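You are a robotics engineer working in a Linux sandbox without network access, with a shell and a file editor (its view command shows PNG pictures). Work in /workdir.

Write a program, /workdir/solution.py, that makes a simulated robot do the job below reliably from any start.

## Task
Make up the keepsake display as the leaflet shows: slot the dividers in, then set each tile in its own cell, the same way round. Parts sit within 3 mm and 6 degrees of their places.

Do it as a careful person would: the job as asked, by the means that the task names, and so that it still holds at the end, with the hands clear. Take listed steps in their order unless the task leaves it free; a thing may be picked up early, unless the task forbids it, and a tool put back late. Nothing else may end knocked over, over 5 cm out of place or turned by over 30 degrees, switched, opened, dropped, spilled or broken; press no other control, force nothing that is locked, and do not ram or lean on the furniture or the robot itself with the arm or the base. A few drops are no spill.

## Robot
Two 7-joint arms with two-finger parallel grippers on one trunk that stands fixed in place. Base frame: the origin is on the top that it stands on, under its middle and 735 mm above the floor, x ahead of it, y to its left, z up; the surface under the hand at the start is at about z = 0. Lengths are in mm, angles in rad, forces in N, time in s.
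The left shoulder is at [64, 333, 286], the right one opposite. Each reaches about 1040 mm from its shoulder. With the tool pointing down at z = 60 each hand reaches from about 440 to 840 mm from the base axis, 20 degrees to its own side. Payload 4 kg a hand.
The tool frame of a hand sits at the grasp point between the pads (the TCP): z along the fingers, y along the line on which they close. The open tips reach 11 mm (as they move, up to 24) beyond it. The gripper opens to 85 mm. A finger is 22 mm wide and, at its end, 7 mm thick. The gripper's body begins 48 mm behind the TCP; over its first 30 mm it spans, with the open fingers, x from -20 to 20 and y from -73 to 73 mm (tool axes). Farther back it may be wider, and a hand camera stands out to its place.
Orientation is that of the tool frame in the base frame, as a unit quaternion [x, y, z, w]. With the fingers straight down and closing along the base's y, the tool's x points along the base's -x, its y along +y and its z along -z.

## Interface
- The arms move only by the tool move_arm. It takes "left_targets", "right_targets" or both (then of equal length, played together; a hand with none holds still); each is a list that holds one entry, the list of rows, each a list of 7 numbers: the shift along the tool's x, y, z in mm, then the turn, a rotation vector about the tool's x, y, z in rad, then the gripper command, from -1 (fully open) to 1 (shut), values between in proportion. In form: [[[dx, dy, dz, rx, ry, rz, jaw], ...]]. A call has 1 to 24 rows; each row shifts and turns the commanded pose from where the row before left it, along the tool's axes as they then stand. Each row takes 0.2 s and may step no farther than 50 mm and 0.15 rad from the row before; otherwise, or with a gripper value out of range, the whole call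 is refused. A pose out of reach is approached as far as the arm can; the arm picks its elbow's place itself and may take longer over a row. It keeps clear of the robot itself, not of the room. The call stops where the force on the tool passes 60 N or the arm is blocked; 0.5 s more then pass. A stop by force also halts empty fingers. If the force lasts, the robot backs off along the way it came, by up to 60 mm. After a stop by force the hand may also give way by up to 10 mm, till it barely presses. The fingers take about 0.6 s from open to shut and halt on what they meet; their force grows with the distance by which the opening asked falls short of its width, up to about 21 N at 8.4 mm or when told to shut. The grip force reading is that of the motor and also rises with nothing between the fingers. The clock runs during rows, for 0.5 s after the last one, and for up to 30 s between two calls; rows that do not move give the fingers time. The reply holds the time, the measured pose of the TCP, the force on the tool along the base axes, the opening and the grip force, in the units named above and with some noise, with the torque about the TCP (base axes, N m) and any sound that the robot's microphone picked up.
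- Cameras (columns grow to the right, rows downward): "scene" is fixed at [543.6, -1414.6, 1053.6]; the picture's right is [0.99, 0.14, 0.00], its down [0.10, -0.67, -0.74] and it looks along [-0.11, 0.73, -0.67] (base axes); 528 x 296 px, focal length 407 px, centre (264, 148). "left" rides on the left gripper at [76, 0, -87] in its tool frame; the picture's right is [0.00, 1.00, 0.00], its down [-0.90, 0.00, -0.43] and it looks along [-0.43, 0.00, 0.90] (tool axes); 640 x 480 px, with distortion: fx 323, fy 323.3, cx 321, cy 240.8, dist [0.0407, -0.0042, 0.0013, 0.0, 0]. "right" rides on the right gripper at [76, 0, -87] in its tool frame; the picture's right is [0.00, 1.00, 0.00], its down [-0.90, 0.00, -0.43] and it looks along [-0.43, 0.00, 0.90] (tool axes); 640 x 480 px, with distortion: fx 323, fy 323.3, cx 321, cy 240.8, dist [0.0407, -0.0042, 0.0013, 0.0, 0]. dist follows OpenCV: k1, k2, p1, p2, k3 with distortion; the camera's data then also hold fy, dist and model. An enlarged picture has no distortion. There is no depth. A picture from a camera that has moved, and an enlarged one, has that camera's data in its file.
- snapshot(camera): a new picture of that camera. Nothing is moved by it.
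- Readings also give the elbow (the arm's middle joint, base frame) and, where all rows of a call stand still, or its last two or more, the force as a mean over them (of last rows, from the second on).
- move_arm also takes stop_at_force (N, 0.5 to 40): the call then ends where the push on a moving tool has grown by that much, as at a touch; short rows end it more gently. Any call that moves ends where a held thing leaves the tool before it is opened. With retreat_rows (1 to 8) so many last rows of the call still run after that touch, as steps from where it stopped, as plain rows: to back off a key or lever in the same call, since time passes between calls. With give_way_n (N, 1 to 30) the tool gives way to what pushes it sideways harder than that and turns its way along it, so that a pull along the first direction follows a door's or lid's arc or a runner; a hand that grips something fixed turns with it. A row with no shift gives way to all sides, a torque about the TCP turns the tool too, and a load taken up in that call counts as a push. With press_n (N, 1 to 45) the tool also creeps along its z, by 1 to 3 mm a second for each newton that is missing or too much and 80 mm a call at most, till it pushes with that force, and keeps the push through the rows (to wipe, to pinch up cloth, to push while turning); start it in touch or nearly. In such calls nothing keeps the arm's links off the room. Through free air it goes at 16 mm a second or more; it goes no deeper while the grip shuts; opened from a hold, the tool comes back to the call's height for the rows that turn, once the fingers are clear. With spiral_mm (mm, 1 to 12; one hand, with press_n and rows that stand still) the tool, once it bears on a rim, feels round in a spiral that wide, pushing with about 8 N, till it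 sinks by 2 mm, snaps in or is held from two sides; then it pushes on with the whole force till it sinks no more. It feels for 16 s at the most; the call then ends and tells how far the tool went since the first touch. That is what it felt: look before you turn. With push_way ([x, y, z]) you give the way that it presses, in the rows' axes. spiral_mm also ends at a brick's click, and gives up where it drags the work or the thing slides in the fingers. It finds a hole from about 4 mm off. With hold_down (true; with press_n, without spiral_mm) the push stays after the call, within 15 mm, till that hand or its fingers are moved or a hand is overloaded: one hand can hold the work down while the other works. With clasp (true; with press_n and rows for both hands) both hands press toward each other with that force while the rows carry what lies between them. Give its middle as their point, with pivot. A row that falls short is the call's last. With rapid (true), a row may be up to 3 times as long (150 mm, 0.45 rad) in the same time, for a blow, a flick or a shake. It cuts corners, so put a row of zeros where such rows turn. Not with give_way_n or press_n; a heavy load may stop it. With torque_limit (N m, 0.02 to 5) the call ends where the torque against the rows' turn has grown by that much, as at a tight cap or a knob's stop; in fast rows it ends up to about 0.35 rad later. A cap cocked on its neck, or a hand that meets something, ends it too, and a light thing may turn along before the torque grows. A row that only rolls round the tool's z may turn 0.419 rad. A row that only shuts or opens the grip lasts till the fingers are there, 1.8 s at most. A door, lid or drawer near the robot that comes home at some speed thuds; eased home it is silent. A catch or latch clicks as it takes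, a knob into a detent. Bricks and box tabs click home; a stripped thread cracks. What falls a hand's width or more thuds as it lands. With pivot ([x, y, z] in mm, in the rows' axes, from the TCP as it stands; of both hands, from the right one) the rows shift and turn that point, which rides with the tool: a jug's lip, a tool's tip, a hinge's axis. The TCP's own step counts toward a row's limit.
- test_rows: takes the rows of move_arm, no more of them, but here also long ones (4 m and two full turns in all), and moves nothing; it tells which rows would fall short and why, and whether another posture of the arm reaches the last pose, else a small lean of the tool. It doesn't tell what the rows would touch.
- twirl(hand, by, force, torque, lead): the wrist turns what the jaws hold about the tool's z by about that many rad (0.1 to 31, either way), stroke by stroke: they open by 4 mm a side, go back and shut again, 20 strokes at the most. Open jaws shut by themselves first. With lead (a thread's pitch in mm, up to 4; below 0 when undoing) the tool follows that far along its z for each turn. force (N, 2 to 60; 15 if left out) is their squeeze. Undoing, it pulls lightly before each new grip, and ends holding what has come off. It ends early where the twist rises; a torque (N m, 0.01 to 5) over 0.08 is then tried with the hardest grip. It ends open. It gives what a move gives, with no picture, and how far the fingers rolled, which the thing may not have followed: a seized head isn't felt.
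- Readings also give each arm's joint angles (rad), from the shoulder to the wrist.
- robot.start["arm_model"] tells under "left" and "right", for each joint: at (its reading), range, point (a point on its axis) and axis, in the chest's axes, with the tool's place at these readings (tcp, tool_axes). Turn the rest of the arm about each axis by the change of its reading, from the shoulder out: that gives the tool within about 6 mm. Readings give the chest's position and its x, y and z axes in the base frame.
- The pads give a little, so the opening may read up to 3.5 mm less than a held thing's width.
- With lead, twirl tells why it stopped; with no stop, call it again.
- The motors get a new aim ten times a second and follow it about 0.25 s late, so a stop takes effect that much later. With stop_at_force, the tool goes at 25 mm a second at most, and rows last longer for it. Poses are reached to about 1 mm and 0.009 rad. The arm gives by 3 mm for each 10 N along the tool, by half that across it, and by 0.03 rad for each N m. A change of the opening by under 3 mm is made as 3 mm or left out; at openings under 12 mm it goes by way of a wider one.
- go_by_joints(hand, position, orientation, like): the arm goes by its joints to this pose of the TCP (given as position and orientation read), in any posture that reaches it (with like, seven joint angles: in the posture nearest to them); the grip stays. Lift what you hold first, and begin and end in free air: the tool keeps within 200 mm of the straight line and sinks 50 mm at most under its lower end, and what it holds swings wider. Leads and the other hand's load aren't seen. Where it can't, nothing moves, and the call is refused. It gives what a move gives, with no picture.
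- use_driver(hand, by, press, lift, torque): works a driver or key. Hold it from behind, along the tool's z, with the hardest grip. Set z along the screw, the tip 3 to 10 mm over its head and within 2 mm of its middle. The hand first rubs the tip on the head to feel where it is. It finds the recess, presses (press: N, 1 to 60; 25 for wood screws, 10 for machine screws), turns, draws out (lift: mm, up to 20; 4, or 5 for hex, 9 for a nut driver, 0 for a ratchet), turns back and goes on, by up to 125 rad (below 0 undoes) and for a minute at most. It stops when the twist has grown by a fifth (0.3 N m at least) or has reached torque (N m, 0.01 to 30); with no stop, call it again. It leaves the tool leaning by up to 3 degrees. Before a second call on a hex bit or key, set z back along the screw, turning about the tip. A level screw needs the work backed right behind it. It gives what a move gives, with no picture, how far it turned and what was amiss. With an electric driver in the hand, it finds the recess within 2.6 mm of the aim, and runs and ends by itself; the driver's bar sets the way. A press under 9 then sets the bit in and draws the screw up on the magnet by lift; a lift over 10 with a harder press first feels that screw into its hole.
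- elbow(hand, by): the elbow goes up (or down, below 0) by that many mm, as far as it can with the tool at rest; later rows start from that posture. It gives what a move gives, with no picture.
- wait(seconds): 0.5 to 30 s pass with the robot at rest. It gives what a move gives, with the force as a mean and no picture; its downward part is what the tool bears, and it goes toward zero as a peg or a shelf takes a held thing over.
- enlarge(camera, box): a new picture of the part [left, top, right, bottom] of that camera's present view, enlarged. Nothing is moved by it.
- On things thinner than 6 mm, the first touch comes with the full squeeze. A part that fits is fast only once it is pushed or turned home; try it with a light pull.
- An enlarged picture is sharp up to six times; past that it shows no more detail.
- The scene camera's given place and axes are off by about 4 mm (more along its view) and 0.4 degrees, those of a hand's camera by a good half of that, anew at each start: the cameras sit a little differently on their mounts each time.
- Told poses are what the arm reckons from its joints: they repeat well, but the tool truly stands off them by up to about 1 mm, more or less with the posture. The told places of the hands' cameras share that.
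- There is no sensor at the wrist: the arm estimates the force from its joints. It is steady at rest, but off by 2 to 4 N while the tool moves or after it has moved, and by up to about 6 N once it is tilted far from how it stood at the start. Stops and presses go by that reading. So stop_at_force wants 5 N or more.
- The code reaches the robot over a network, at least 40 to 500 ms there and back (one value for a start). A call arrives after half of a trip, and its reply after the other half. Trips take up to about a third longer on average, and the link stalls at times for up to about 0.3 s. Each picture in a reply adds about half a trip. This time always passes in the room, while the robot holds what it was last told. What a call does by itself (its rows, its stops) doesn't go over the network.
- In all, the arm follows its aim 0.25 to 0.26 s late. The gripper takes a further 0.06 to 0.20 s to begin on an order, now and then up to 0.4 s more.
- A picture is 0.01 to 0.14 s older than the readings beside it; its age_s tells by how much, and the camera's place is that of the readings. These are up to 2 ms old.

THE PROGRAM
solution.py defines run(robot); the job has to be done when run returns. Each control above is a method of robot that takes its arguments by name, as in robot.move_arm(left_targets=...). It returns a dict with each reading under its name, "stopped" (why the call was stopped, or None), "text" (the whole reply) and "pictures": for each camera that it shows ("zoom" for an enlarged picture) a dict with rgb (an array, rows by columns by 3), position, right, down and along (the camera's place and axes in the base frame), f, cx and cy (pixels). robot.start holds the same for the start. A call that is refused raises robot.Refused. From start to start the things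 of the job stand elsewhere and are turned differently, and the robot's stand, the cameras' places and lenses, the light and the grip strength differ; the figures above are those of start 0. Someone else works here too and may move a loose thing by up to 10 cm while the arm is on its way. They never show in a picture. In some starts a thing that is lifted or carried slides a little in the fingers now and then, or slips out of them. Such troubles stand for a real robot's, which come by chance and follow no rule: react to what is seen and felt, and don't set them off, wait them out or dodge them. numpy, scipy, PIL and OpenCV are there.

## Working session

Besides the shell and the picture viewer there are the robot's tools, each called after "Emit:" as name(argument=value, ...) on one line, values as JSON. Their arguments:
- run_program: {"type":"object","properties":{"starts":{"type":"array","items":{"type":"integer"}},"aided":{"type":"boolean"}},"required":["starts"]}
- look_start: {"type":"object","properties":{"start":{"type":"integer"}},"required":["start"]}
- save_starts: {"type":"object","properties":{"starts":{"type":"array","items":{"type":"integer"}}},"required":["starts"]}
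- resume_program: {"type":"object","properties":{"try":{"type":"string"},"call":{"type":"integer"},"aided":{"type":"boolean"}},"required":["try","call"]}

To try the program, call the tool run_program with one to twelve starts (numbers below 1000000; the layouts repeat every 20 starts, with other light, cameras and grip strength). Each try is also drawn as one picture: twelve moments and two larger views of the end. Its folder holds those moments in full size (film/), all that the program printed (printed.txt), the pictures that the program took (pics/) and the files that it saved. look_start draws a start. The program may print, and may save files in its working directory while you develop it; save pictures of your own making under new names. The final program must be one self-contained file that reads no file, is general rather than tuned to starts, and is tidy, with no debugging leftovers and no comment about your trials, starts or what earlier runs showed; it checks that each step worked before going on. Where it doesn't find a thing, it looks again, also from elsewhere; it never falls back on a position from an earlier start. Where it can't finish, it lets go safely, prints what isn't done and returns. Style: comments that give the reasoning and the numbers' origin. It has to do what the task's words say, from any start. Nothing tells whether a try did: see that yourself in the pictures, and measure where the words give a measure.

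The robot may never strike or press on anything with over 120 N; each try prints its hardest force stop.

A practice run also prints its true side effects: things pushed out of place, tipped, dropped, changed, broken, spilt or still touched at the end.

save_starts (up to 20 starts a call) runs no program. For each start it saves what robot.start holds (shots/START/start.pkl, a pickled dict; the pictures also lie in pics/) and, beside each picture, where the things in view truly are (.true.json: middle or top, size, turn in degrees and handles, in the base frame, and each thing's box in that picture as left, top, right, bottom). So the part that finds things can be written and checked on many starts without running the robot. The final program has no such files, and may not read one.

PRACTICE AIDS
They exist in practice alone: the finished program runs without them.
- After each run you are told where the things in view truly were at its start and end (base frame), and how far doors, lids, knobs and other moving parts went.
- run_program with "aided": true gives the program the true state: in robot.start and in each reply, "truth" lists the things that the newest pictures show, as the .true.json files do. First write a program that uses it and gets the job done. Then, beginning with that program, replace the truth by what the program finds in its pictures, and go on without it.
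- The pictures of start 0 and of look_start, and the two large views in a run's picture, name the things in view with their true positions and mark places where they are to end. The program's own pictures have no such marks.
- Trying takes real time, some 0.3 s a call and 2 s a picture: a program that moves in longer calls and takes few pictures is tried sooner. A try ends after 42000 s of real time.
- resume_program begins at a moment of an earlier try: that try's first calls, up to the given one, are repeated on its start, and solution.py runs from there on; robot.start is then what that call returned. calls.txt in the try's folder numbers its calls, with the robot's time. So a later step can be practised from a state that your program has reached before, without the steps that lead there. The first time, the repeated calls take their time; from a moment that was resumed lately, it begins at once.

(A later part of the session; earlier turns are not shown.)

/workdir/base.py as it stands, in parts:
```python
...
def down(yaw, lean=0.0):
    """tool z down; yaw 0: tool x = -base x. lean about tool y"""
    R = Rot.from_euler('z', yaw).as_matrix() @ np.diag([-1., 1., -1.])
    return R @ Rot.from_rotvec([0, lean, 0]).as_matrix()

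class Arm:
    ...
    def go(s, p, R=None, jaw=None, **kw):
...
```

Emit:
run_program(starts=[11], aided=true)

```text
start 11: the program ran to its end; ended at 8 s after 11 calls; force stops 0; side effects: none; picture: runs/002_start11/film.png
truly, at the start (base frame, mm): long divider middle [110.0, -187.0, 21.0], turned -45.0 degrees; long divider middle [159.0, -138.0, 21.0], turned -45.0 degrees; short divider middle [209.0, -88.0, 21.0], turned -45.0 degrees; short divider middle [258.0, -39.0, 21.0], turned -45.0 degrees; cotton reel tile middle [468.0, -648.0, 24.0], turned -66.0 degrees; wooden house tile middle [686.0, -416.0, 26.0], turned -50.0 degrees; thimble tile middle [760.0, -458.0, 27.0], turned 126.0 degrees; wooden star tile middle [573.0, -361.0, 26.0], turned -45.0 degrees; holiday photo tile middle [451.0, -475.0, 26.0], turned 29.0 degrees; wooden heart tile middle [231.0, -504.0, 17.0], turned -93.0 degrees; paper rose tile middle [733.0, -535.0, 26.0], turned 130.0 degrees; toy block tile middle [689.0, -612.0, 23.0], turned -109.0 degrees; party cork tile middle [509.0, -424.0, 29.0], turned -45.0 degrees; keepsake display leaflet middle [575.0, -111.0, 133.0], turned -45.0 degrees; keepsake frame middle [385.0, -301.0, 24.0], turned -45.0 degrees; project board middle [385.0, -301.0, 10.0], turned -45.0 degrees
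truly, at the end (base frame, mm): long divider middle [110.0, -187.0, 21.0], turned -45.0 degrees; long divider middle [159.0, -138.0, 21.0], turned -45.0 degrees; short divider middle [209.0, -88.0, 21.0], turned -45.0 degrees; short divider middle [258.0, -39.0, 21.0], turned -45.0 degrees; cotton reel tile middle [468.0, -648.0, 24.0], turned -66.0 degrees; wooden house tile middle [686.0, -416.0, 26.0], turned -50.0 degrees; thimble tile middle [760.0, -458.0, 27.0], turned 126.0 degrees; wooden star tile middle [573.0, -361.0, 26.0], turned -45.0 degrees; holiday photo tile middle [451.0, -475.0, 26.0], turned 29.0 degrees; wooden heart tile middle [231.0, -504.0, 17.0], turned -93.0 degrees; paper rose tile middle [733.0, -535.0, 26.0], turned 130.0 degrees; toy block tile middle [689.0, -612.0, 23.0], turned -109.0 degrees; party cork tile middle [509.0, -424.0, 29.0], turned -45.0 degrees; keepsake frame middle [385.0, -301.0, 24.0], turned -45.0 degrees; project board middle [385.0, -301.0, 10.0], turned -45.0 degrees; keepsake display leaflet middle [575.0, -111.0, 133.0], turned -45.0 degrees
1.85 times; it has an f, cx and cy of its own dict_keys(['stopped', 'text', '1.85 times; it has an f, cx and cy of its own', 'truth', 'pictures']) {'zoom': {'position': (3,), 'right': (3,), 'down': (3,), 'along': (3,), 'f': 752.3, 'cx': 104.9, 'cy': 255.3, 'age_s': 0.058, 'rgb': (296, 528, 3)}}
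4.93 times; it has an f, cx and cy of its own
right go [ 400. -330.  200.] -> [ 400.1 -329.8  199. ] err rot 0.004 None [0.147, 0.213, 0.178, 2.004, -0.045, 0.934, -2.3]
clock: 2.4
left_position: [372.2, -53.2, 249.2]
left_orientation: [0.0, 1.0, 0.0, 0.0]
left_contact_force: [0.0, -0.1, 0.1]
left_wrist_torque: [0.01, 0.0, 0.0]
left_opening: 85.1
left_grip_force: 0.0
left_joint angles: [0.925, 0.483, 0.065, 1.408, -0.031, 1.25, 2.285]
left_elbow: [182.0, 176.9, 657.9]
right_position: [400.1, -329.8, 199.0]
right_orientation: [-0.383, 0.924, 0.001, -0.002]
right_contact_force: [0.0, -0.4, 0.1]
right_wrist_torque: [0.06, 0.02, 0.09]
right_opening: 85.1
right_grip_force: 0.0
right_joint angles: [0.147, 0.213, 0.178, 2.004, -0.045, 0.934, -2.3]
right_elbow: [149.9, -322.1, 697.0]
right joints allow a turn about the tool's z of: [0.873, -6.283]
chest position: [-0.2, -0.1, 285.8]
chest axes: [[1.0, 0.0, 0.0], [0.0, 1.0, 0.0], [0.0, 0.0, 1.0]] {}
right go [ 400. -290.  120.] -> [ 399.8 -289.7  121. ] err rot 0.003 None [0.23, 0.361, 0.147, 2.126, -0.082, 0.656, -2.384]
right go [ 400. -290.  120.] -> [ 400.3 -291.2  120.5] err rot 0.003 None [-0.698, 0.37, -0.602, 2.398, -0.679, 0.223, -1.553]
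right go [ 400. -290.  160.] -> [ 399.7 -288.9  160.2] err rot 0.006 None [-1.339, 0.578, -1.19, 2.494, -1.016, 0.093, -1.04]
3.21 times; it has an f, cx and cy of its own {'zoom': {'position': (3,), 'right': (3,), 'down': (3,), 'along': (3,), 'f': 1037.0, 'cx': 6.7, 'cy': 290.5, 'age_s': 0.04, 'rgb': (480, 640, 3)}}
```

```bash
cd /workdir; ls runs/002_start11 runs/002_start11/pics; cat runs/002_start11/calls.txt
```

```text
runs/002_start11:
calls.txt
film
film.png
pics
printed.txt
solution.py

runs/002_start11/pics:
000_left.json
000_left.png
000_right.json
000_right.png
000_scene.json
000_scene.png
001_zoom.json
001_zoom.png
002_zoom.json
002_zoom.png
008_zoom.json
008_zoom.png
009_zoom.json
009_zoom.png
010_zoom.json
010_zoom.png
011_zoom.json
011_zoom.png
012_zoom.json
012_zoom.png
1 0.1 s enlarge
2 0.3 s enlarge
3 2.4 s move_arm
4 3.5 s move_arm
5 5.4 s move_arm
6 6.8 s move_arm
7 6.9 s enlarge
8 7.2 s enlarge
9 7.4 s enlarge
10 7.7 s enlarge
11 8.0 s enlarge
```

View /workdir/runs/002_start11/film.png

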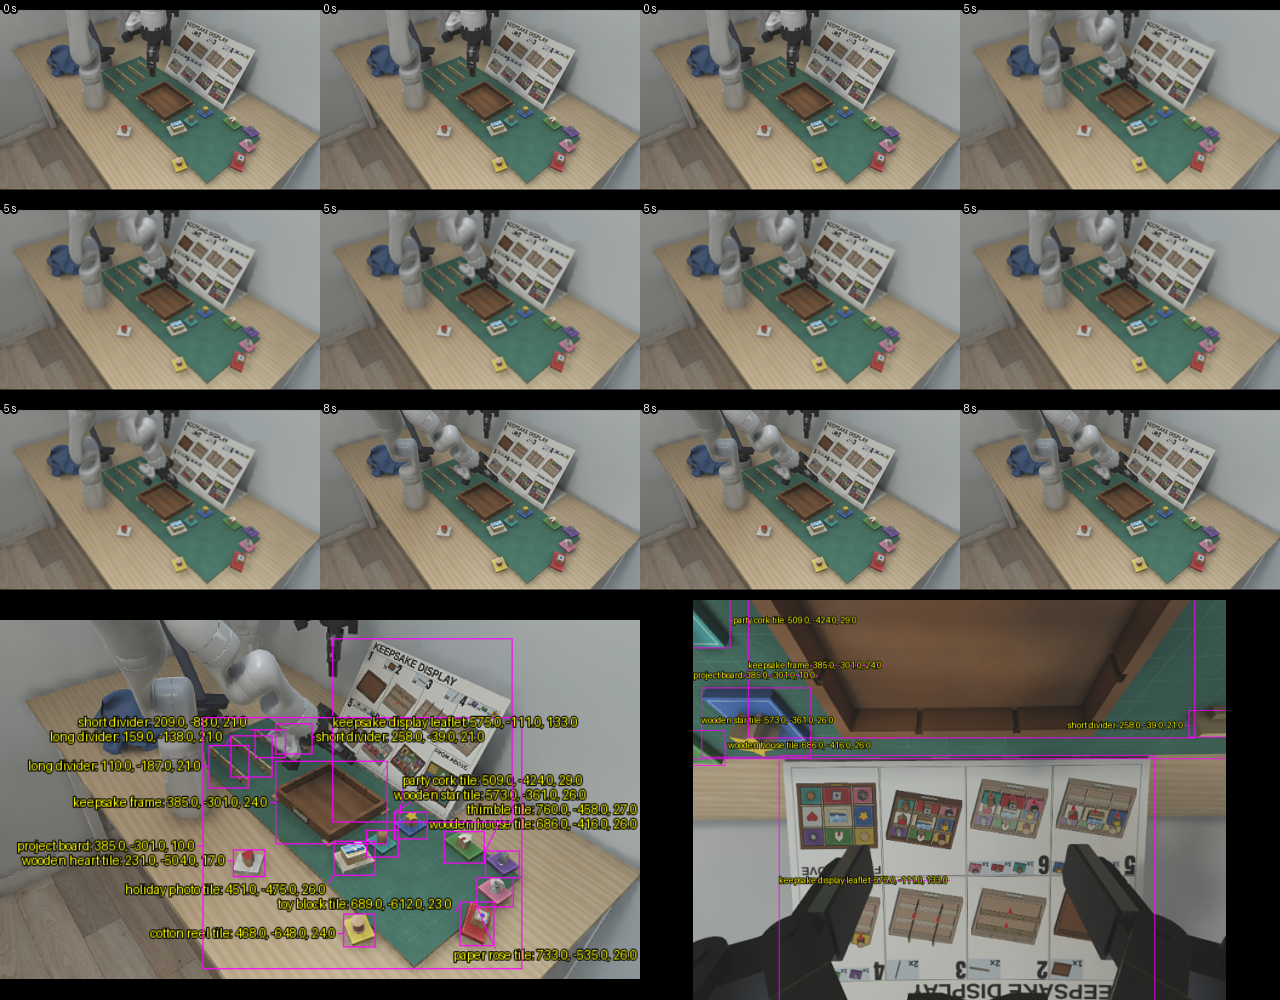

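```bash
cd /workdir; python3 -c "
import cv2
a=cv2.imread('runs/002_start11/pics/001_zoom.png');b=cv2.imread('runs/002_start11/pics/002_zoom.png')
import numpy as np
cv2.imwrite('v/a.png',cv2.resize(np.vstack([a,b]),None,fx=2,fy=2,interpolation=cv2.INTER_CUBIC))
"
```

```text
(no output)
```

View /workdir/v/a.png

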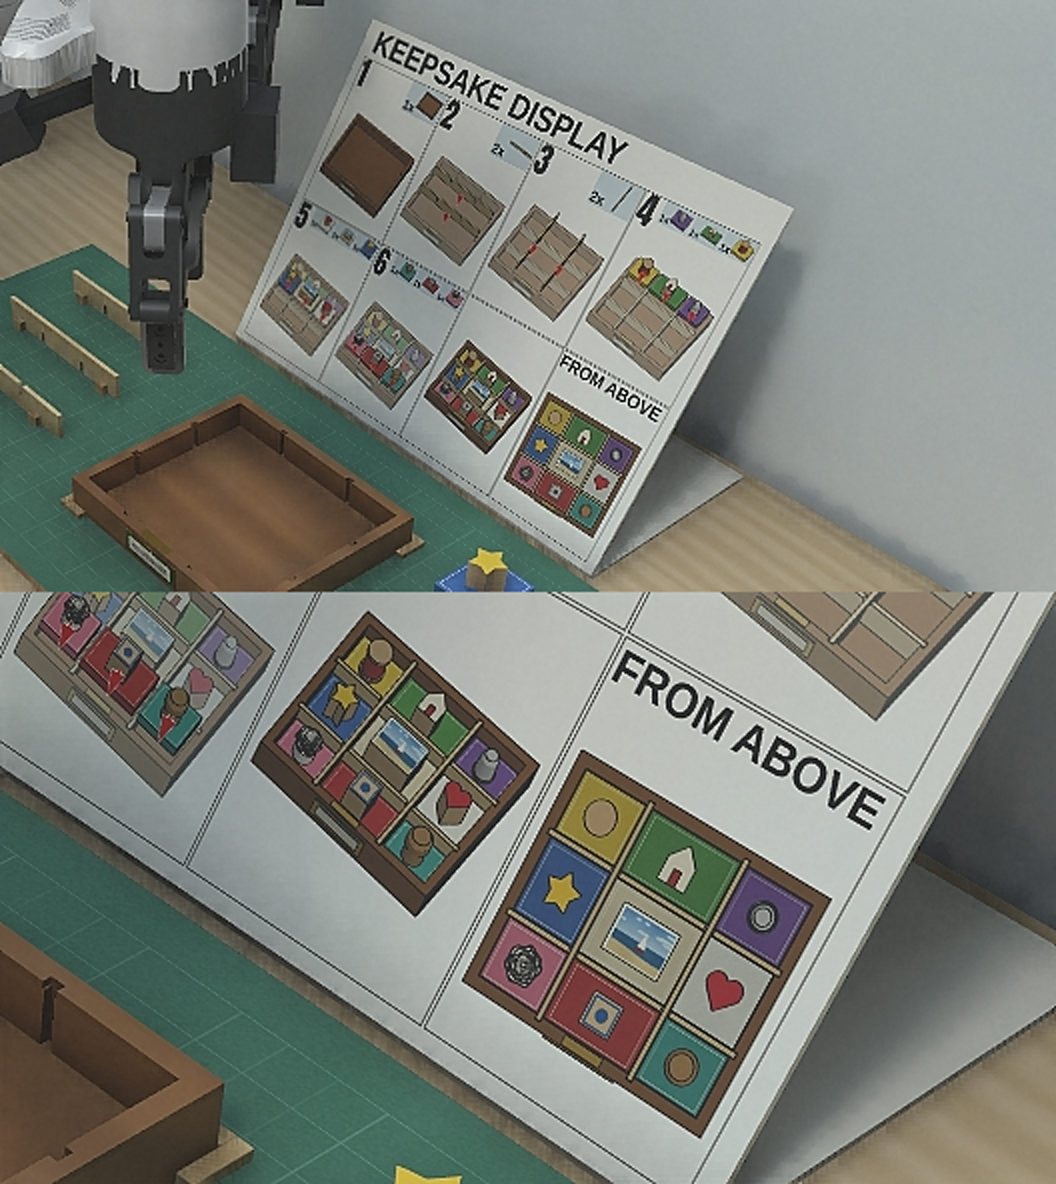

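```bash
cd /workdir; cat base.py > solution.py; cat >> solution.py <<'EOF'
def proj(pic, P):
    d = np.asarray(P, float) - pic['position']
    return np.stack([pic['cx'] + pic['f'] * (d @ pic['right']) / (d @ pic['along']), pic['cy'] + pic['f'] * (d @ pic['down']) / (d @ pic['along'])], -1)
def run(robot):
    R = Arm(robot, 'right'); L = Arm(robot, 'left')
    rep = R.go([440, -380, 260], down(np.radians(45)))
    rep = R.go([500, -330, 170], down(np.radians(45)))
    rep = robot.snapshot(camera='right')
    lf = [t for t in robot.start['truth'] if 'leaflet' in t['name']][0]
    c = np.array(lf['centre']); u = np.array([.707, -.707, 0]); v = np.array([.707, .707, 0])
    P = c + 152 * u - 72 * v; P[2] = 55
    x, y = proj(rep['pictures']['right'], P)
    robot.enlarge(camera='right', box=[int(x - 80), int(y - 60), int(x + 80), int(y + 60)])
EOF
python3 - <<'EOF'
import json
for i in range(20):
    T={}
    for c in ('scene','left','right'):
        for t in json.load(open(f'/workdir/shots/{i}/pics/000_{c}.true.json'))['things']: T[t['name']]=t
    print(i,len(T),' '.join('%s(%d,%d,%d/%d/%d)'%(n.split()[1][:4],*t['centre'],t['yaw'],t['tilt']) for n,t in sorted(T.items()) if 'tile' in n))
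EOF
```

```text
0 14 reel(361,-486,28/106/0) phot(436,-597,24/-16/10) rose(694,-616,21/55/12) cork(513,-488,29/-6/0) tile(694,-494,27/-40/0) bloc(802,-493,24/-48/12) hear(563,-700,26/-135/0) hous(663,-426,26/29/0) star(573,-361,26/-45/0)
1 14 reel(373,-482,28/11/0) phot(539,-691,25/150/14) rose(771,-516,25/-9/16) cork(527,-420,29/-25/0) tile(658,-593,27/64/0) bloc(580,-495,26/-45/0) hear(442,-605,23/-148/13) hous(727,-400,24/66/11) star(470,-474,26/-46/0)
2 14 reel(291,-528,19/169/0) phot(529,-668,26/16/0) rose(742,-417,24/83/13) cork(497,-398,29/-39/0) tile(728,-520,27/-143/0) bloc(549,-477,26/164/0) hear(611,-627,26/-50/0) hous(643,-431,26/-45/0) star(573,-361,26/-45/0)
3 14 reel(254,-490,19/131/0) phot(478,-566,26/-64/0) rose(763,-459,26/-110/0) cork(487,-216,29/144/0) tile(677,-525,27/-88/0) bloc(556,-459,26/117/0) hear(619,-659,26/149/0) hous(643,-431,26/-45/0) star(604,-356,26/-140/0)
4 14 reel(425,-593,25/165/11) phot(434,-482,26/-60/0) rose(754,-501,26/-167/0) cork(547,-275,29/148/0) tile(648,-564,27/-45/0) bloc(566,-485,26/-74/0) hear(550,-720,23/-7/10) hous(657,-443,26/-150/0) star(489,-405,26/43/0)
5 14 reel(459,-599,28/-135/0) phot(213,-465,17/-122/0) rose(801,-500,22/122/13) cork(509,-424,29/-45/0) tile(691,-364,24/151/16) bloc(622,-496,26/-126/0) hear(439,-707,17/-8/0) hous(634,-607,26/54/0) star(573,-361,26/-45/0)
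6 14 reel(309,-466,26/162/14) phot(426,-612,22/-5/7) rose(787,-452,22/117/13) cork(494,-424,29/-79/0) tile(680,-578,27/5/0) bloc(605,-464,26/-68/0) hear(603,-693,24/-139/15) hous(719,-395,24/-180/11) star(580,-344,26/-13/0)
7 14 reel(556,-630,28/46/0) phot(431,-590,24/-149/10) rose(735,-465,26/-119/0) cork(473,-431,29/140/0) tile(717,-577,25/-19/14) bloc(593,-524,26/133/0) hear(333,-497,23/-128/13) hous(658,-408,26/122/0) star(540,-392,26/161/0)
8 14 reel(491,-522,28/70/0) phot(494,-646,25/161/12) rose(785,-458,23/-103/13) cork(509,-424,29/-45/0) tile(706,-418,27/-40/0) bloc(610,-472,26/-144/0) hear(596,-702,24/-166/12) hous(747,-542,25/-25/12) star(573,-361,26/-45/0)
9 14 reel(355,-527,24/49/12) phot(593,-677,26/71/0) rose(762,-457,26/115/0) cork(511,-446,29/-35/0) tile(665,-600,27/-60/0) bloc(580,-495,26/-45/0) hear(320,-427,26/67/0) hous(643,-431,26/-45/0) star(550,-341,26/-55/0)
10 14 reel(409,-495,28/-25/0) phot(574,-580,26/-43/0) rose(723,-537,26/-38/0) cork(509,-424,29/-45/0) tile(648,-564,27/-45/0) bloc(580,-495,26/-45/0) hear(535,-707,22/-31/10) hous(789,-454,23/-17/10) star(555,-353,26/128/0)
11 14 reel(468,-648,24/-66/10) phot(451,-475,26/29/0) rose(733,-535,26/130/0) cork(509,-424,29/-45/0) tile(760,-458,27/126/0) bloc(689,-612,23/-109/11) hear(231,-504,17/-93/0) hous(686,-416,26/-50/0) star(573,-361,26/-45/0)
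12 14 reel(353,-701,19/-177/0) phot(316,-464,25/-36/16) rose(651,-407,26/97/0) cork(532,-420,29/-28/0) tile(666,-542,27/-138/0) bloc(598,-486,26/65/0) hear(511,-588,26/-175/0) hous(746,-438,26/151/0) star(573,-361,26/-45/0)
13 14 reel(357,-569,19/163/0) phot(484,-566,26/-45/0) rose(684,-508,26/92/0) cork(542,-356,29/55/0) tile(634,-601,27/158/0) bloc(701,-371,24/93/10) hear(561,-663,26/-31/0) hous(586,-491,26/21/0) star(460,-467,26/136/0)
14 14 reel(378,-622,19/-131/0) phot(290,-437,26/-7/12) rose(599,-583,26/-149/0) cork(486,-500,29/-85/0) tile(685,-618,24/-29/12) bloc(810,-481,23/-168/11) hear(515,-680,23/-112/11) hous(682,-404,26/57/0) star(527,-409,26/63/0)
15 14 reel(431,-586,26/61/16) phot(539,-540,26/89/0) rose(791,-515,22/-22/11) cork(507,-402,29/105/0) tile(610,-590,27/137/0) bloc(613,-462,26/83/0) hear(225,-450,17/-8/0) hous(701,-392,26/-78/0) star(595,-345,26/-18/0)
16 14 reel(465,-561,28/-23/0) phot(298,-464,23/-142/10) rose(754,-537,24/59/18) cork(509,-407,29/-134/0) tile(694,-619,23/143/11) bloc(569,-483,26/67/0) hear(535,-701,23/118/11) hous(687,-406,26/57/0) star(609,-374,26/70/0)
17 14 reel(247,-471,19/-27/0) phot(604,-641,26/63/0) rose(700,-376,23/119/16) cork(520,-383,29/79/0) tile(622,-458,27/22/0) bloc(788,-452,22/-39/13) hear(478,-655,22/32/10) hous(725,-506,26/-129/0) star(605,-365,26/-137/0)
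18 14 reel(466,-618,27/-164/15) phot(315,-490,23/69/8) rose(792,-457,22/-14/11) cork(474,-419,29/-155/0) tile(666,-460,27/-88/0) bloc(538,-524,26/-135/0) hear(614,-658,26/-94/0) hous(610,-414,26/40/0) star(573,-361,26/-45/0)
19 14 reel(334,-608,19/94/0) phot(272,-531,17/179/0) rose(743,-412,22/-134/15) cork(493,-425,29/-127/0) tile(585,-482,27/14/0) bloc(730,-523,26/-107/0) hear(552,-700,25/105/15) hous(655,-596,26/-127/0) star(593,-347,26/82/0)
```

Emit:
run_program(starts=[0,1,2,4,7,10], aided=true)

```text
start 0: the program ran to its end; ended at 4 s after 4 calls; force stops 0; side effects: none; picture: runs/003_start0/film.png
truly, at the start (base frame, mm): long divider middle [110.0, -187.0, 21.0], turned -45.0 degrees; long divider middle [159.0, -138.0, 21.0], turned -45.0 degrees; short divider middle [209.0, -88.0, 21.0], turned -45.0 degrees; short divider middle [258.0, -39.0, 21.0], turned -45.0 degrees; cotton reel tile middle [361.0, -486.0, 28.0], turned 106.0 degrees; wooden house tile middle [663.0, -426.0, 26.0], turned 29.0 degrees; thimble tile middle [694.0, -494.0, 27.0], turned -40.0 degrees; wooden star tile middle [573.0, -361.0, 26.0], turned -45.0 degrees; holiday photo tile middle [436.0, -597.0, 24.0], turned -16.0 degrees; wooden heart tile middle [563.0, -700.0, 26.0], turned -135.0 degrees; paper rose tile middle [694.0, -616.0, 21.0], turned 55.0 degrees; toy block tile middle [802.0, -493.0, 24.0], turned -48.0 degrees; party cork tile middle [513.0, -488.0, 29.0], turned -6.0 degrees; keepsake display leaflet middle [575.0, -111.0, 133.0], turned -45.0 degrees; keepsake frame middle [385.0, -301.0, 24.0], turned -45.0 degrees; project board middle [385.0, -301.0, 10.0], turned -45.0 degrees
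truly, at the end (base frame, mm): long divider middle [110.0, -187.0, 21.0], turned -45.0 degrees; long divider middle [159.0, -138.0, 21.0], turned -45.0 degrees; short divider middle [209.0, -88.0, 21.0], turned -45.0 degrees; short divider middle [258.0, -39.0, 21.0], turned -45.0 degrees; cotton reel tile middle [361.0, -486.0, 28.0], turned 106.0 degrees; wooden house tile middle [663.0, -426.0, 26.0], turned 29.0 degrees; thimble tile middle [694.0, -494.0, 27.0], turned -40.0 degrees; wooden star tile middle [573.0, -361.0, 26.0], turned -45.0 degrees; holiday photo tile middle [436.0, -597.0, 24.0], turned -16.0 degrees; wooden heart tile middle [563.0, -700.0, 26.0], turned -135.0 degrees; paper rose tile middle [694.0, -616.0, 21.0], turned 55.0 degrees; toy block tile middle [802.0, -493.0, 24.0], turned -48.0 degrees; party cork tile middle [513.0, -488.0, 29.0], turned -6.0 degrees; keepsake frame middle [385.0, -301.0, 24.0], turned -45.0 degrees; project board middle [385.0, -301.0, 10.0], turned -45.0 degrees; keepsake display leaflet middle [575.0, -111.0, 133.0], turned -45.0 degrees
right go [ 440. -380.  260.] -> [ 440. -380.  260.] err rot 0.002 None [0.497, 0.274, 0.81, 1.775, -0.215, 1.185, -1.979]
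right go [ 500. -330.  170.] -> [ 500.5 -330.2  169.9] err rot 0.002 None [0.48, 0.52, 0.71, 1.761, -0.391, 1.007, -1.977]

start 1: the program ran to its end; ended at 4 s after 4 calls; force stops 0; side effects: none; picture: runs/003_start1/film.png
truly, at the start (base frame, mm): long divider middle [110.0, -187.0, 21.0], turned -45.0 degrees; long divider middle [159.0, -138.0, 21.0], turned -45.0 degrees; short divider middle [209.0, -88.0, 21.0], turned -45.0 degrees; short divider middle [258.0, -39.0, 21.0], turned -45.0 degrees; cotton reel tile middle [373.0, -482.0, 28.0], turned 11.0 degrees; wooden house tile middle [727.0, -400.0, 24.0], turned 66.0 degrees; thimble tile middle [658.0, -593.0, 27.0], turned 64.0 degrees; wooden star tile middle [470.0, -474.0, 26.0], turned -46.0 degrees; holiday photo tile middle [539.0, -691.0, 25.0], turned 150.0 degrees; wooden heart tile middle [442.0, -605.0, 23.0], turned -148.0 degrees; paper rose tile middle [771.0, -516.0, 25.0], turned -9.0 degrees; toy block tile middle [580.0, -495.0, 26.0], turned -45.0 degrees; party cork tile middle [527.0, -420.0, 29.0], turned -25.0 degrees; keepsake display leaflet middle [575.0, -111.0, 133.0], turned -45.0 degrees; keepsake frame middle [385.0, -301.0, 24.0], turned -45.0 degrees; project board middle [385.0, -301.0, 10.0], turned -45.0 degrees
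truly, at the end (base frame, mm): long divider middle [110.0, -187.0, 21.0], turned -45.0 degrees; long divider middle [159.0, -138.0, 21.0], turned -45.0 degrees; short divider middle [209.0, -88.0, 21.0], turned -45.0 degrees; short divider middle [258.0, -39.0, 21.0], turned -45.0 degrees; cotton reel tile middle [373.0, -482.0, 28.0], turned 11.0 degrees; wooden house tile middle [727.0, -400.0, 24.0], turned 66.0 degrees; thimble tile middle [658.0, -593.0, 27.0], turned 64.0 degrees; wooden star tile middle [470.0, -474.0, 26.0], turned -46.0 degrees; holiday photo tile middle [539.0, -691.0, 25.0], turned 150.0 degrees; wooden heart tile middle [442.0, -605.0, 23.0], turned -148.0 degrees; paper rose tile middle [771.0, -516.0, 25.0], turned -9.0 degrees; toy block tile middle [580.0, -495.0, 26.0], turned -45.0 degrees; party cork tile middle [527.0, -420.0, 29.0], turned -25.0 degrees; keepsake frame middle [385.0, -301.0, 24.0], turned -45.0 degrees; project board middle [385.0, -301.0, 10.0], turned -45.0 degrees; keepsake display leaflet middle [575.0, -111.0, 133.0], turned -45.0 degrees
right go [ 440. -380.  260.] -> [ 440.  -379.2  259.6] err rot 0.002 None [0.075, 0.227, 0.257, 1.765, -0.061, 1.157, -2.155]
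right go [ 500. -330.  170.] -> [ 500.2 -330.1  169.9] err rot 0.002 None [0.152, 0.459, 0.222, 1.744, -0.12, 0.955, -2.239]

start 2: the program ran to its end; ended at 3 s after 4 calls; force stops 0; side effects: none; picture: runs/003_start2/film.png
truly, at the start (base frame, mm): long divider middle [110.0, -187.0, 21.0], turned -45.0 degrees; long divider middle [159.0, -138.0, 21.0], turned -45.0 degrees; short divider middle [209.0, -88.0, 21.0], turned -45.0 degrees; short divider middle [258.0, -39.0, 21.0], turned -45.0 degrees; cotton reel tile middle [291.0, -528.0, 19.0], turned 169.0 degrees; wooden house tile middle [643.0, -431.0, 26.0], turned -45.0 degrees; thimble tile middle [728.0, -520.0, 27.0], turned -143.0 degrees; wooden star tile middle [573.0, -361.0, 26.0], turned -45.0 degrees; holiday photo tile middle [529.0, -668.0, 26.0], turned 16.0 degrees; wooden heart tile middle [611.0, -627.0, 26.0], turned -50.0 degrees; paper rose tile middle [742.0, -417.0, 24.0], turned 83.0 degrees; toy block tile middle [549.0, -477.0, 26.0], turned 164.0 degrees; party cork tile middle [497.0, -398.0, 29.0], turned -39.0 degrees; keepsake display leaflet middle [597.0, -119.0, 133.0], turned -45.0 degrees; keepsake frame middle [385.0, -301.0, 24.0], turned -45.0 degrees; project board middle [385.0, -301.0, 10.0], turned -45.0 degrees
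truly, at the end (base frame, mm): long divider middle [110.0, -187.0, 21.0], turned -45.0 degrees; long divider middle [159.0, -138.0, 21.0], turned -45.0 degrees; short divider middle [209.0, -88.0, 21.0], turned -45.0 degrees; short divider middle [258.0, -39.0, 21.0], turned -45.0 degrees; cotton reel tile middle [291.0, -528.0, 19.0], turned 169.0 degrees; wooden house tile middle [643.0, -431.0, 26.0], turned -45.0 degrees; thimble tile middle [728.0, -520.0, 27.0], turned -143.0 degrees; wooden star tile middle [573.0, -361.0, 26.0], turned -45.0 degrees; holiday photo tile middle [529.0, -668.0, 26.0], turned 16.0 degrees; wooden heart tile middle [611.0, -627.0, 26.0], turned -50.0 degrees; paper rose tile middle [742.0, -417.0, 24.0], turned 83.0 degrees; toy block tile middle [549.0, -477.0, 26.0], turned 164.0 degrees; party cork tile middle [497.0, -398.0, 29.0], turned -39.0 degrees; keepsake frame middle [385.0, -301.0, 24.0], turned -45.0 degrees; project board middle [385.0, -301.0, 10.0], turned -45.0 degrees; keepsake display leaflet middle [597.0, -119.0, 133.0], turned -45.0 degrees
right go [ 440. -380.  260.] -> [ 439.4 -379.6  260.3] err rot 0.006 None [0.14, 0.225, 0.333, 1.77, -0.075, 1.157, -2.138]
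right go [ 500. -330.  170.] -> [ 500.4 -329.7  169.2] err rot 0.011 None [0.194, 0.466, 0.286, 1.74, -0.164, 0.965, -2.197]

start 4: the program ran to its end; ended at 4 s after 4 calls; force stops 0; side effects: none; picture: runs/003_start4/film.png
truly, at the start (base frame, mm): long divider middle [110.0, -187.0, 21.0], turned -45.0 degrees; long divider middle [159.0, -138.0, 21.0], turned -45.0 degrees; short divider middle [209.0, -88.0, 21.0], turned -45.0 degrees; short divider middle [258.0, -39.0, 21.0], turned -45.0 degrees; cotton reel tile middle [425.0, -593.0, 25.0], turned 165.0 degrees; wooden house tile middle [657.0, -443.0, 26.0], turned -150.0 degrees; thimble tile middle [648.0, -564.0, 27.0], turned -45.0 degrees; wooden star tile middle [489.0, -405.0, 26.0], turned 43.0 degrees; holiday photo tile middle [434.0, -482.0, 26.0], turned -60.0 degrees; wooden heart tile middle [550.0, -720.0, 23.0], turned -7.0 degrees; paper rose tile middle [754.0, -501.0, 26.0], turned -167.0 degrees; toy block tile middle [566.0, -485.0, 26.0], turned -74.0 degrees; party cork tile middle [547.0, -275.0, 29.0], turned 148.0 degrees; keepsake display leaflet middle [572.0, -95.0, 133.0], turned -45.0 degrees; keepsake frame middle [385.0, -301.0, 24.0], turned -45.0 degrees; project board middle [385.0, -301.0, 10.0], turned -45.0 degrees
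truly, at the end (base frame, mm): long divider middle [110.0, -187.0, 21.0], turned -45.0 degrees; long divider middle [159.0, -138.0, 21.0], turned -45.0 degrees; short divider middle [209.0, -88.0, 21.0], turned -45.0 degrees; short divider middle [258.0, -39.0, 21.0], turned -45.0 degrees; cotton reel tile middle [425.0, -593.0, 25.0], turned 165.0 degrees; wooden house tile middle [657.0, -443.0, 26.0], turned -150.0 degrees; thimble tile middle [648.0, -564.0, 27.0], turned -45.0 degrees; wooden star tile middle [489.0, -405.0, 26.0], turned 43.0 degrees; holiday photo tile middle [434.0, -482.0, 26.0], turned -60.0 degrees; wooden heart tile middle [550.0, -720.0, 23.0], turned -7.0 degrees; paper rose tile middle [754.0, -501.0, 26.0], turned -167.0 degrees; toy block tile middle [566.0, -485.0, 26.0], turned -74.0 degrees; party cork tile middle [547.0, -275.0, 29.0], turned 148.0 degrees; keepsake frame middle [385.0, -301.0, 24.0], turned -45.0 degrees; project board middle [385.0, -301.0, 10.0], turned -45.0 degrees; keepsake display leaflet middle [572.0, -95.0, 133.0], turned -45.0 degrees
right go [ 440. -380.  260.] -> [ 439.7 -380.   260.7] err rot 0.007 None [0.038, 0.223, 0.211, 1.763, -0.047, 1.157, -2.166]
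right go [ 500. -330.  170.] -> [ 499.5 -329.6  168.6] err rot 0.007 None [0.124, 0.461, 0.18, 1.744, -0.096, 0.953, -2.262]

start 7: the program ran to its end; ended at 5 s after 4 calls; force stops 0; side effects: none; picture: runs/003_start7/film.png
truly, at the start (base frame, mm): long divider middle [110.0, -187.0, 21.0], turned -45.0 degrees; long divider middle [159.0, -138.0, 21.0], turned -45.0 degrees; short divider middle [209.0, -88.0, 21.0], turned -45.0 degrees; short divider middle [258.0, -39.0, 21.0], turned -45.0 degrees; cotton reel tile middle [556.0, -630.0, 28.0], turned 46.0 degrees; wooden house tile middle [658.0, -408.0, 26.0], turned 122.0 degrees; thimble tile middle [717.0, -577.0, 25.0], turned -19.0 degrees; wooden star tile middle [540.0, -392.0, 26.0], turned 161.0 degrees; holiday photo tile middle [431.0, -590.0, 24.0], turned -149.0 degrees; wooden heart tile middle [333.0, -497.0, 23.0], turned -128.0 degrees; paper rose tile middle [735.0, -465.0, 26.0], turned -119.0 degrees; toy block tile middle [593.0, -524.0, 26.0], turned 133.0 degrees; party cork tile middle [473.0, -431.0, 29.0], turned 140.0 degrees; keepsake display leaflet middle [605.0, -137.0, 133.0], turned -45.0 degrees; keepsake frame middle [385.0, -301.0, 24.0], turned -45.0 degrees; project board middle [385.0, -301.0, 10.0], turned -45.0 degrees
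truly, at the end (base frame, mm): long divider middle [110.0, -187.0, 21.0], turned -45.0 degrees; long divider middle [159.0, -138.0, 21.0], turned -45.0 degrees; short divider middle [209.0, -88.0, 21.0], turned -45.0 degrees; short divider middle [258.0, -39.0, 21.0], turned -45.0 degrees; cotton reel tile middle [556.0, -630.0, 28.0], turned 46.0 degrees; wooden house tile middle [658.0, -408.0, 26.0], turned 122.0 degrees; thimble tile middle [717.0, -577.0, 25.0], turned -19.0 degrees; wooden star tile middle [540.0, -392.0, 26.0], turned 161.0 degrees; holiday photo tile middle [431.0, -590.0, 24.0], turned -149.0 degrees; wooden heart tile middle [333.0, -497.0, 23.0], turned -128.0 degrees; paper rose tile middle [735.0, -465.0, 26.0], turned -119.0 degrees; toy block tile middle [593.0, -524.0, 26.0], turned 133.0 degrees; party cork tile middle [473.0, -431.0, 29.0], turned 140.0 degrees; keepsake frame middle [385.0, -301.0, 24.0], turned -45.0 degrees; project board middle [385.0, -301.0, 10.0], turned -45.0 degrees; keepsake display leaflet middle [605.0, -137.0, 133.0], turned -45.0 degrees
right go [ 440. -380.  260.] -> [ 439.  -379.6  259.7] err rot 0.005 None [0.204, 0.227, 0.415, 1.773, -0.096, 1.155, -2.112]
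right go [ 500. -330.  170.] -> [ 500.1 -330.2  170.4] err rot 0.003 None [0.251, 0.466, 0.365, 1.749, -0.195, 0.962, -2.166]

start 10: the program ran to its end; ended at 4 s after 4 calls; force stops 0; side effects: none; picture: runs/003_start10/film.png
truly, at the start (base frame, mm): long divider middle [110.0, -187.0, 21.0], turned -45.0 degrees; long divider middle [159.0, -138.0, 21.0], turned -45.0 degrees; short divider middle [209.0, -88.0, 21.0], turned -45.0 degrees; short divider middle [258.0, -39.0, 21.0], turned -45.0 degrees; cotton reel tile middle [409.0, -495.0, 28.0], turned -25.0 degrees; wooden house tile middle [789.0, -454.0, 23.0], turned -17.0 degrees; thimble tile middle [648.0, -564.0, 27.0], turned -45.0 degrees; wooden star tile middle [555.0, -353.0, 26.0], turned 128.0 degrees; holiday photo tile middle [574.0, -580.0, 26.0], turned -43.0 degrees; wooden heart tile middle [535.0, -707.0, 22.0], turned -31.0 degrees; paper rose tile middle [723.0, -537.0, 26.0], turned -38.0 degrees; toy block tile middle [580.0, -495.0, 26.0], turned -45.0 degrees; party cork tile middle [509.0, -424.0, 29.0], turned -45.0 degrees; keepsake display leaflet middle [591.0, -118.0, 133.0], turned -44.0 degrees; keepsake frame middle [385.0, -301.0, 24.0], turned -45.0 degrees; project board middle [385.0, -301.0, 10.0], turned -45.0 degrees
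truly, at the end (base frame, mm): long divider middle [110.0, -187.0, 21.0], turned -45.0 degrees; long divider middle [159.0, -138.0, 21.0], turned -45.0 degrees; short divider middle [209.0, -88.0, 21.0], turned -45.0 degrees; short divider middle [258.0, -39.0, 21.0], turned -45.0 degrees; cotton reel tile middle [409.0, -495.0, 28.0], turned -25.0 degrees; wooden house tile middle [789.0, -454.0, 23.0], turned -17.0 degrees; thimble tile middle [648.0, -564.0, 27.0], turned -45.0 degrees; wooden star tile middle [555.0, -353.0, 26.0], turned 128.0 degrees; holiday photo tile middle [574.0, -580.0, 26.0], turned -43.0 degrees; wooden heart tile middle [535.0, -707.0, 22.0], turned -31.0 degrees; paper rose tile middle [723.0, -537.0, 26.0], turned -38.0 degrees; toy block tile middle [580.0, -495.0, 26.0], turned -45.0 degrees; party cork tile middle [509.0, -424.0, 29.0], turned -45.0 degrees; keepsake frame middle [385.0, -301.0, 24.0], turned -45.0 degrees; project board middle [385.0, -301.0, 10.0], turned -45.0 degrees; keepsake display leaflet middle [591.0, -118.0, 133.0], turned -44.0 degrees
right go [ 440. -380.  260.] -> [ 440.2 -379.9  260.3] err rot 0.002 None [0.049, 0.227, 0.225, 1.761, -0.052, 1.161, -2.162]
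right go [ 500. -330.  170.] -> [ 499.8 -329.8  169.4] err rot 0.004 None [0.133, 0.459, 0.192, 1.744, -0.103, 0.953, -2.257]
```

```bash
cd /workdir; cat > tile.py <<'EOF'
import sys,cv2,numpy as np
# tile.py out cols scale files...
out,cols,sc=sys.argv[1],int(sys.argv[2]),float(sys.argv[3])
ims=[cv2.imread(f) for f in sys.argv[4:]]
ims=[cv2.resize(i,None,fx=sc,fy=sc,interpolation=cv2.INTER_AREA if sc<1 else cv2.INTER_CUBIC) for i in ims]
h=max(i.shape[0] for i in ims);w=max(i.shape[1] for i in ims)
rows=(len(ims)+cols-1)//cols
M=np.zeros((rows*h,cols*w,3),np.uint8)
for k,i in enumerate(ims): M[k//cols*h:k//cols*h+i.shape[0],k%cols*w:k%cols*w+i.shape[1]]=i
cv2.imwrite(out,M)
EOF
python3 tile.py v/a.png 3 0.7 runs/003_start*/pics/*zoom.png
```

```text
(no output)
```

View /workdir/v/a.png

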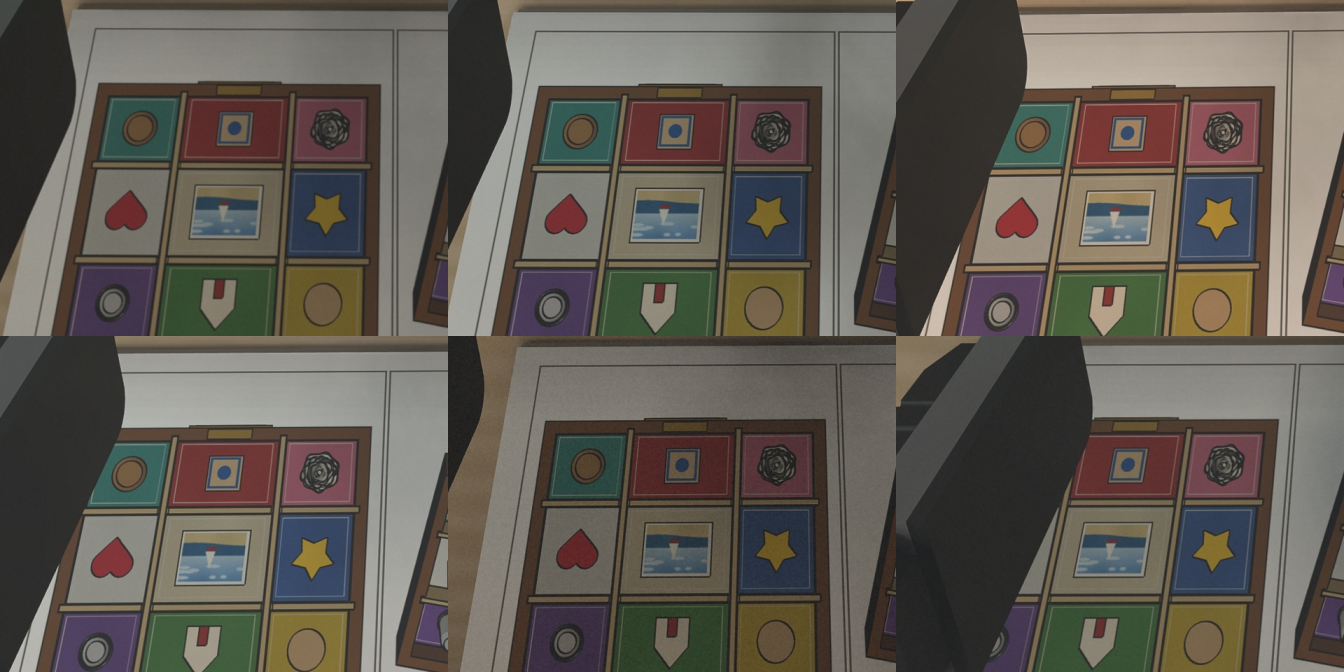

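```bash
cd /workdir; cat >> base.py <<'EOF'
def proj(pic, P):
    d = np.asarray(P, float) - pic['position']
    return np.stack([pic['cx'] + pic['f'] * (d @ pic['right']) / (d @ pic['along']), pic['cy'] + pic['f'] * (d @ pic['down']) / (d @ pic['along'])], -1)
def campic(arm):
    Ct = np.array([[0, 1, 0], [-0.9025, 0, -0.4307], [-0.4307, 0, 0.9025]])
    return dict(position=arm.p + arm.R @ [76, 0, -87], right=arm.R @ Ct[0], down=arm.R @ Ct[1], along=arm.R @ Ct[2], f=323., cx=321., cy=240.8)
def zoom(robot, arm, P, half):
    c = campic(arm); x, y = proj(c, P); h = half * 323 / ((np.array(P) - c['position']) @ c['along'])
    return robot.enlarge(camera=arm.side, box=[int(max(0, x - h * 4 / 3)), int(max(0, y - h)), int(min(640, x + h * 4 / 3)), int(min(480, y + h))])
EOF
cat base.py > solution.py; cat >> solution.py <<'EOF'
def run(robot):
    R = Arm(robot, 'right'); L = Arm(robot, 'left')
    T = [t for t in robot.start['truth'] if 'tile' in t['name']]
    u = np.array([.7071, -.7071, 0]); v = np.array([.7071, .7071, 0])
    for t in T:
        c = np.array(t['centre'])
        print(t['name'])
        Rm = down(np.radians(-30))
        p = c + [0, 0, 70] - Rm @ [76, 0, 0]
        R.go([*R.p[:2], 130]); R.go([*p[:2], 130], Rm); R.go(p)
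        zoom(robot, R, c, 42)
        p = c + [0, 0, 50] - Rm @ [-60, 0, 0]
        R.go(p)
        zoom(robot, R, c, 42)
    R.go([*R.p[:2], 130])
    c = np.array([385, -301, 20.])
    R.go(c + [0, 0, 130] + 0 * u, down(np.radians(-45)))
    robot.snapshot(camera='right')
    R.go(c + [0, 0, 50] - 0 * u, down(np.radians(-45)))
    robot.snapshot(camera='right')
    zoom(robot, R, c + 95 * u + 29 * v, 25)
    zoom(robot, R, c + 38 * u + 80 * v, 25)
    R.go([500, -500, 200])
    c = np.array([185, -112, 20.])
    L.go([300, -60, 250], down(np.radians(-45)))
    L.go(c + [0, 0, 130] + 0 * u, down(np.radians(-45)))
    robot.snapshot(camera='left')
    L.go(c + [0, 0, 100] + 0 * u, down(np.radians(-135)))
    robot.snapshot(camera='left')
    for c in ([110, -187, 21], [159, -138, 21], [209, -88, 21]):
        zoom(robot, L, np.array(c) + 50 * u, 45)
EOF
```

```text
(no output)
```

Emit:
run_program(starts=[10], aided=true)

```text
start 10: the program ran to its end; ended at 72 s after 70 calls; force stops 0; side effects: none; picture: runs/004_start10/film.png
truly, at the start (base frame, mm): long divider middle [110.0, -187.0, 21.0], turned -45.0 degrees; long divider middle [159.0, -138.0, 21.0], turned -45.0 degrees; short divider middle [209.0, -88.0, 21.0], turned -45.0 degrees; short divider middle [258.0, -39.0, 21.0], turned -45.0 degrees; cotton reel tile middle [409.0, -495.0, 28.0], turned -25.0 degrees; wooden house tile middle [789.0, -454.0, 23.0], turned -17.0 degrees; thimble tile middle [648.0, -564.0, 27.0], turned -45.0 degrees; wooden star tile middle [555.0, -353.0, 26.0], turned 128.0 degrees; holiday photo tile middle [574.0, -580.0, 26.0], turned -43.0 degrees; wooden heart tile middle [535.0, -707.0, 22.0], turned -31.0 degrees; paper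 rose tile middle [723.0, -537.0, 26.0], turned -38.0 degrees; toy block tile middle [580.0, -495.0, 26.0], turned -45.0 degrees; party cork tile middle [509.0, -424.0, 29.0], turned -45.0 degrees; keepsake display leaflet middle [591.0, -118.0, 133.0], turned -44.0 degrees; keepsake frame middle [385.0, -301.0, 24.0], turned -45.0 degrees; project board middle [385.0, -301.0, 10.0], turned -45.0 degrees
truly, at the end (base frame, mm): long divider middle [110.0, -187.0, 21.0], turned -45.0 degrees; long divider middle [159.0, -138.0, 21.0], turned -45.0 degrees; short divider middle [209.0, -88.0, 21.0], turned -45.0 degrees; short divider middle [258.0, -39.0, 21.0], turned -45.0 degrees; cotton reel tile middle [409.0, -495.0, 28.0], turned -25.0 degrees; wooden house tile middle [789.0, -454.0, 23.0], turned -17.0 degrees; thimble tile middle [648.0, -564.0, 27.0], turned -45.0 degrees; wooden star tile middle [555.0, -353.0, 26.0], turned 128.0 degrees; holiday photo tile middle [574.0, -580.0, 26.0], turned -43.0 degrees; wooden heart tile middle [535.0, -707.0, 22.0], turned -31.0 degrees; paper rose tile middle [723.0, -537.0, 26.0], turned -38.0 degrees; toy block tile middle [580.0, -495.0, 26.0], turned -45.0 degrees; party cork tile middle [509.0, -424.0, 29.0], turned -45.0 degrees; keepsake frame middle [385.0, -301.0, 24.0], turned -45.0 degrees; project board middle [385.0, -301.0, 10.0], turned -45.0 degrees; keepsake display leaflet middle [591.0, -118.0, 133.0], turned -44.0 degrees
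 None [-0.045, 1.382, 1.649, 1.489, -1.393, 1.66, -2.115]
paper rose tile
right go [ 483.  -675.8  130. ] -> [ 483.5 -675.9  131.1] err rot 0.004 None [-0.054, 1.297, 1.705, 1.422, -1.314, 1.738, -2.145]
right go [ 788.8 -575.   130. ] -> [ 715.2 -599.4  129.4] err rot 0.006 None [-0.209, 1.333, 1.555, 0.382, -1.471, 1.784, -3.065]
right go [ 788.8 -575.    96. ] -> [ 716.9 -599.1  127.4] err rot 0.000 None [-0.215, 1.337, 1.553, 0.367, -1.473, 1.78, -3.075]
right go [ 671. -507.   76.] -> [ 670.5 -507.    76.8] err rot 0.005 None [0.187, 1.401, 1.632, 1.066, -1.457, 1.7, -2.775]
toy block tile
right go [ 670.5 -507.   130. ] -> [ 671.3 -506.5  130.3] err rot 0.000 None [0.169, 1.326, 1.66, 1.0, -1.415, 1.77, -2.808]
right go [ 645.8 -533.   130. ] -> [ 645.8 -532.7  129.5] err rot 0.002 None [0.152, 1.318, 1.656, 1.082, -1.386, 1.763, -2.707]
right go [ 645.8 -533.    96. ] -> [ 645.9 -533.8   96.8] err rot 0.003 None [0.161, 1.37, 1.649, 1.115, -1.422, 1.728, -2.691]
right go [ 528. -465.   76.] -> [ 527.7 -464.5   75. ] err rot 0.002 None [0.445, 1.384, 1.707, 1.716, -1.368, 1.672, -2.372]
party cork tile
right go [ 527.7 -464.5  130. ] -> [ 527.8 -465.3  130.7] err rot 0.002 None [0.442, 1.3, 1.775, 1.656, -1.278, 1.74, -2.398]
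right go [ 574.8 -462.   130. ] -> [ 574.9 -461.5  129.3] err rot 0.012 None [0.398, 1.311, 1.737, 1.482, -1.323, 1.761, -2.529]
right go [ 574.8 -462.    99. ] -> [ 575.4 -462.3   98.8] err rot 0.003 None [0.4, 1.349, 1.696, 1.511, -1.356, 1.714, -2.517]
right go [ 457. -394.   79.] -> [ 457.9 -394.3   79.3] err rot 0.002 None [0.557, 0.822, 1.141, 1.993, -0.93, 0.986, -2.594]
right go [ 457.9 -394.3  130. ] -> [ 457.4 -393.6  129.6] err rot 0.004 None [0.618, 0.74, 1.236, 1.944, -0.81, 1.082, -2.681]
right go [ 385. -301.  150.] -> [ 384.3 -300.8  149.3] err rot 0.009 None [1.098, 0.82, 1.648, 2.161, -0.883, 1.225, -2.962]
right go [ 385. -301.   70.] -> [ 384.9 -300.9   69.7] err rot 0.010 None [0.963, 0.934, 1.421, 2.25, -1.115, 1.091, -2.8]
right go [ 500. -500.  200.] -> [ 499.1 -499.6  201.3] err rot 0.003 None [0.351, 0.778, 1.307, 1.607, -0.766, 1.365, -2.864]
left go [300. -60. 250.] -> [300.1 -60.1 249.9] err rot 0.004 None [0.768, 0.435, -0.374, 1.524, 0.168, 1.218, 2.759]
left go [ 185. -112.  150.] -> [ 184.8 -112.3  150.1] err rot 0.003 None [1.058, 0.555, -0.354, 1.689, 0.229, 0.941, 2.426]
left go [ 185. -112.  120.] -> [ 185.3 -112.9  120.5] err rot 0.024 None [0.689, 1.587, -2.033, 1.717, 1.522, 2.026, 3.063]
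```

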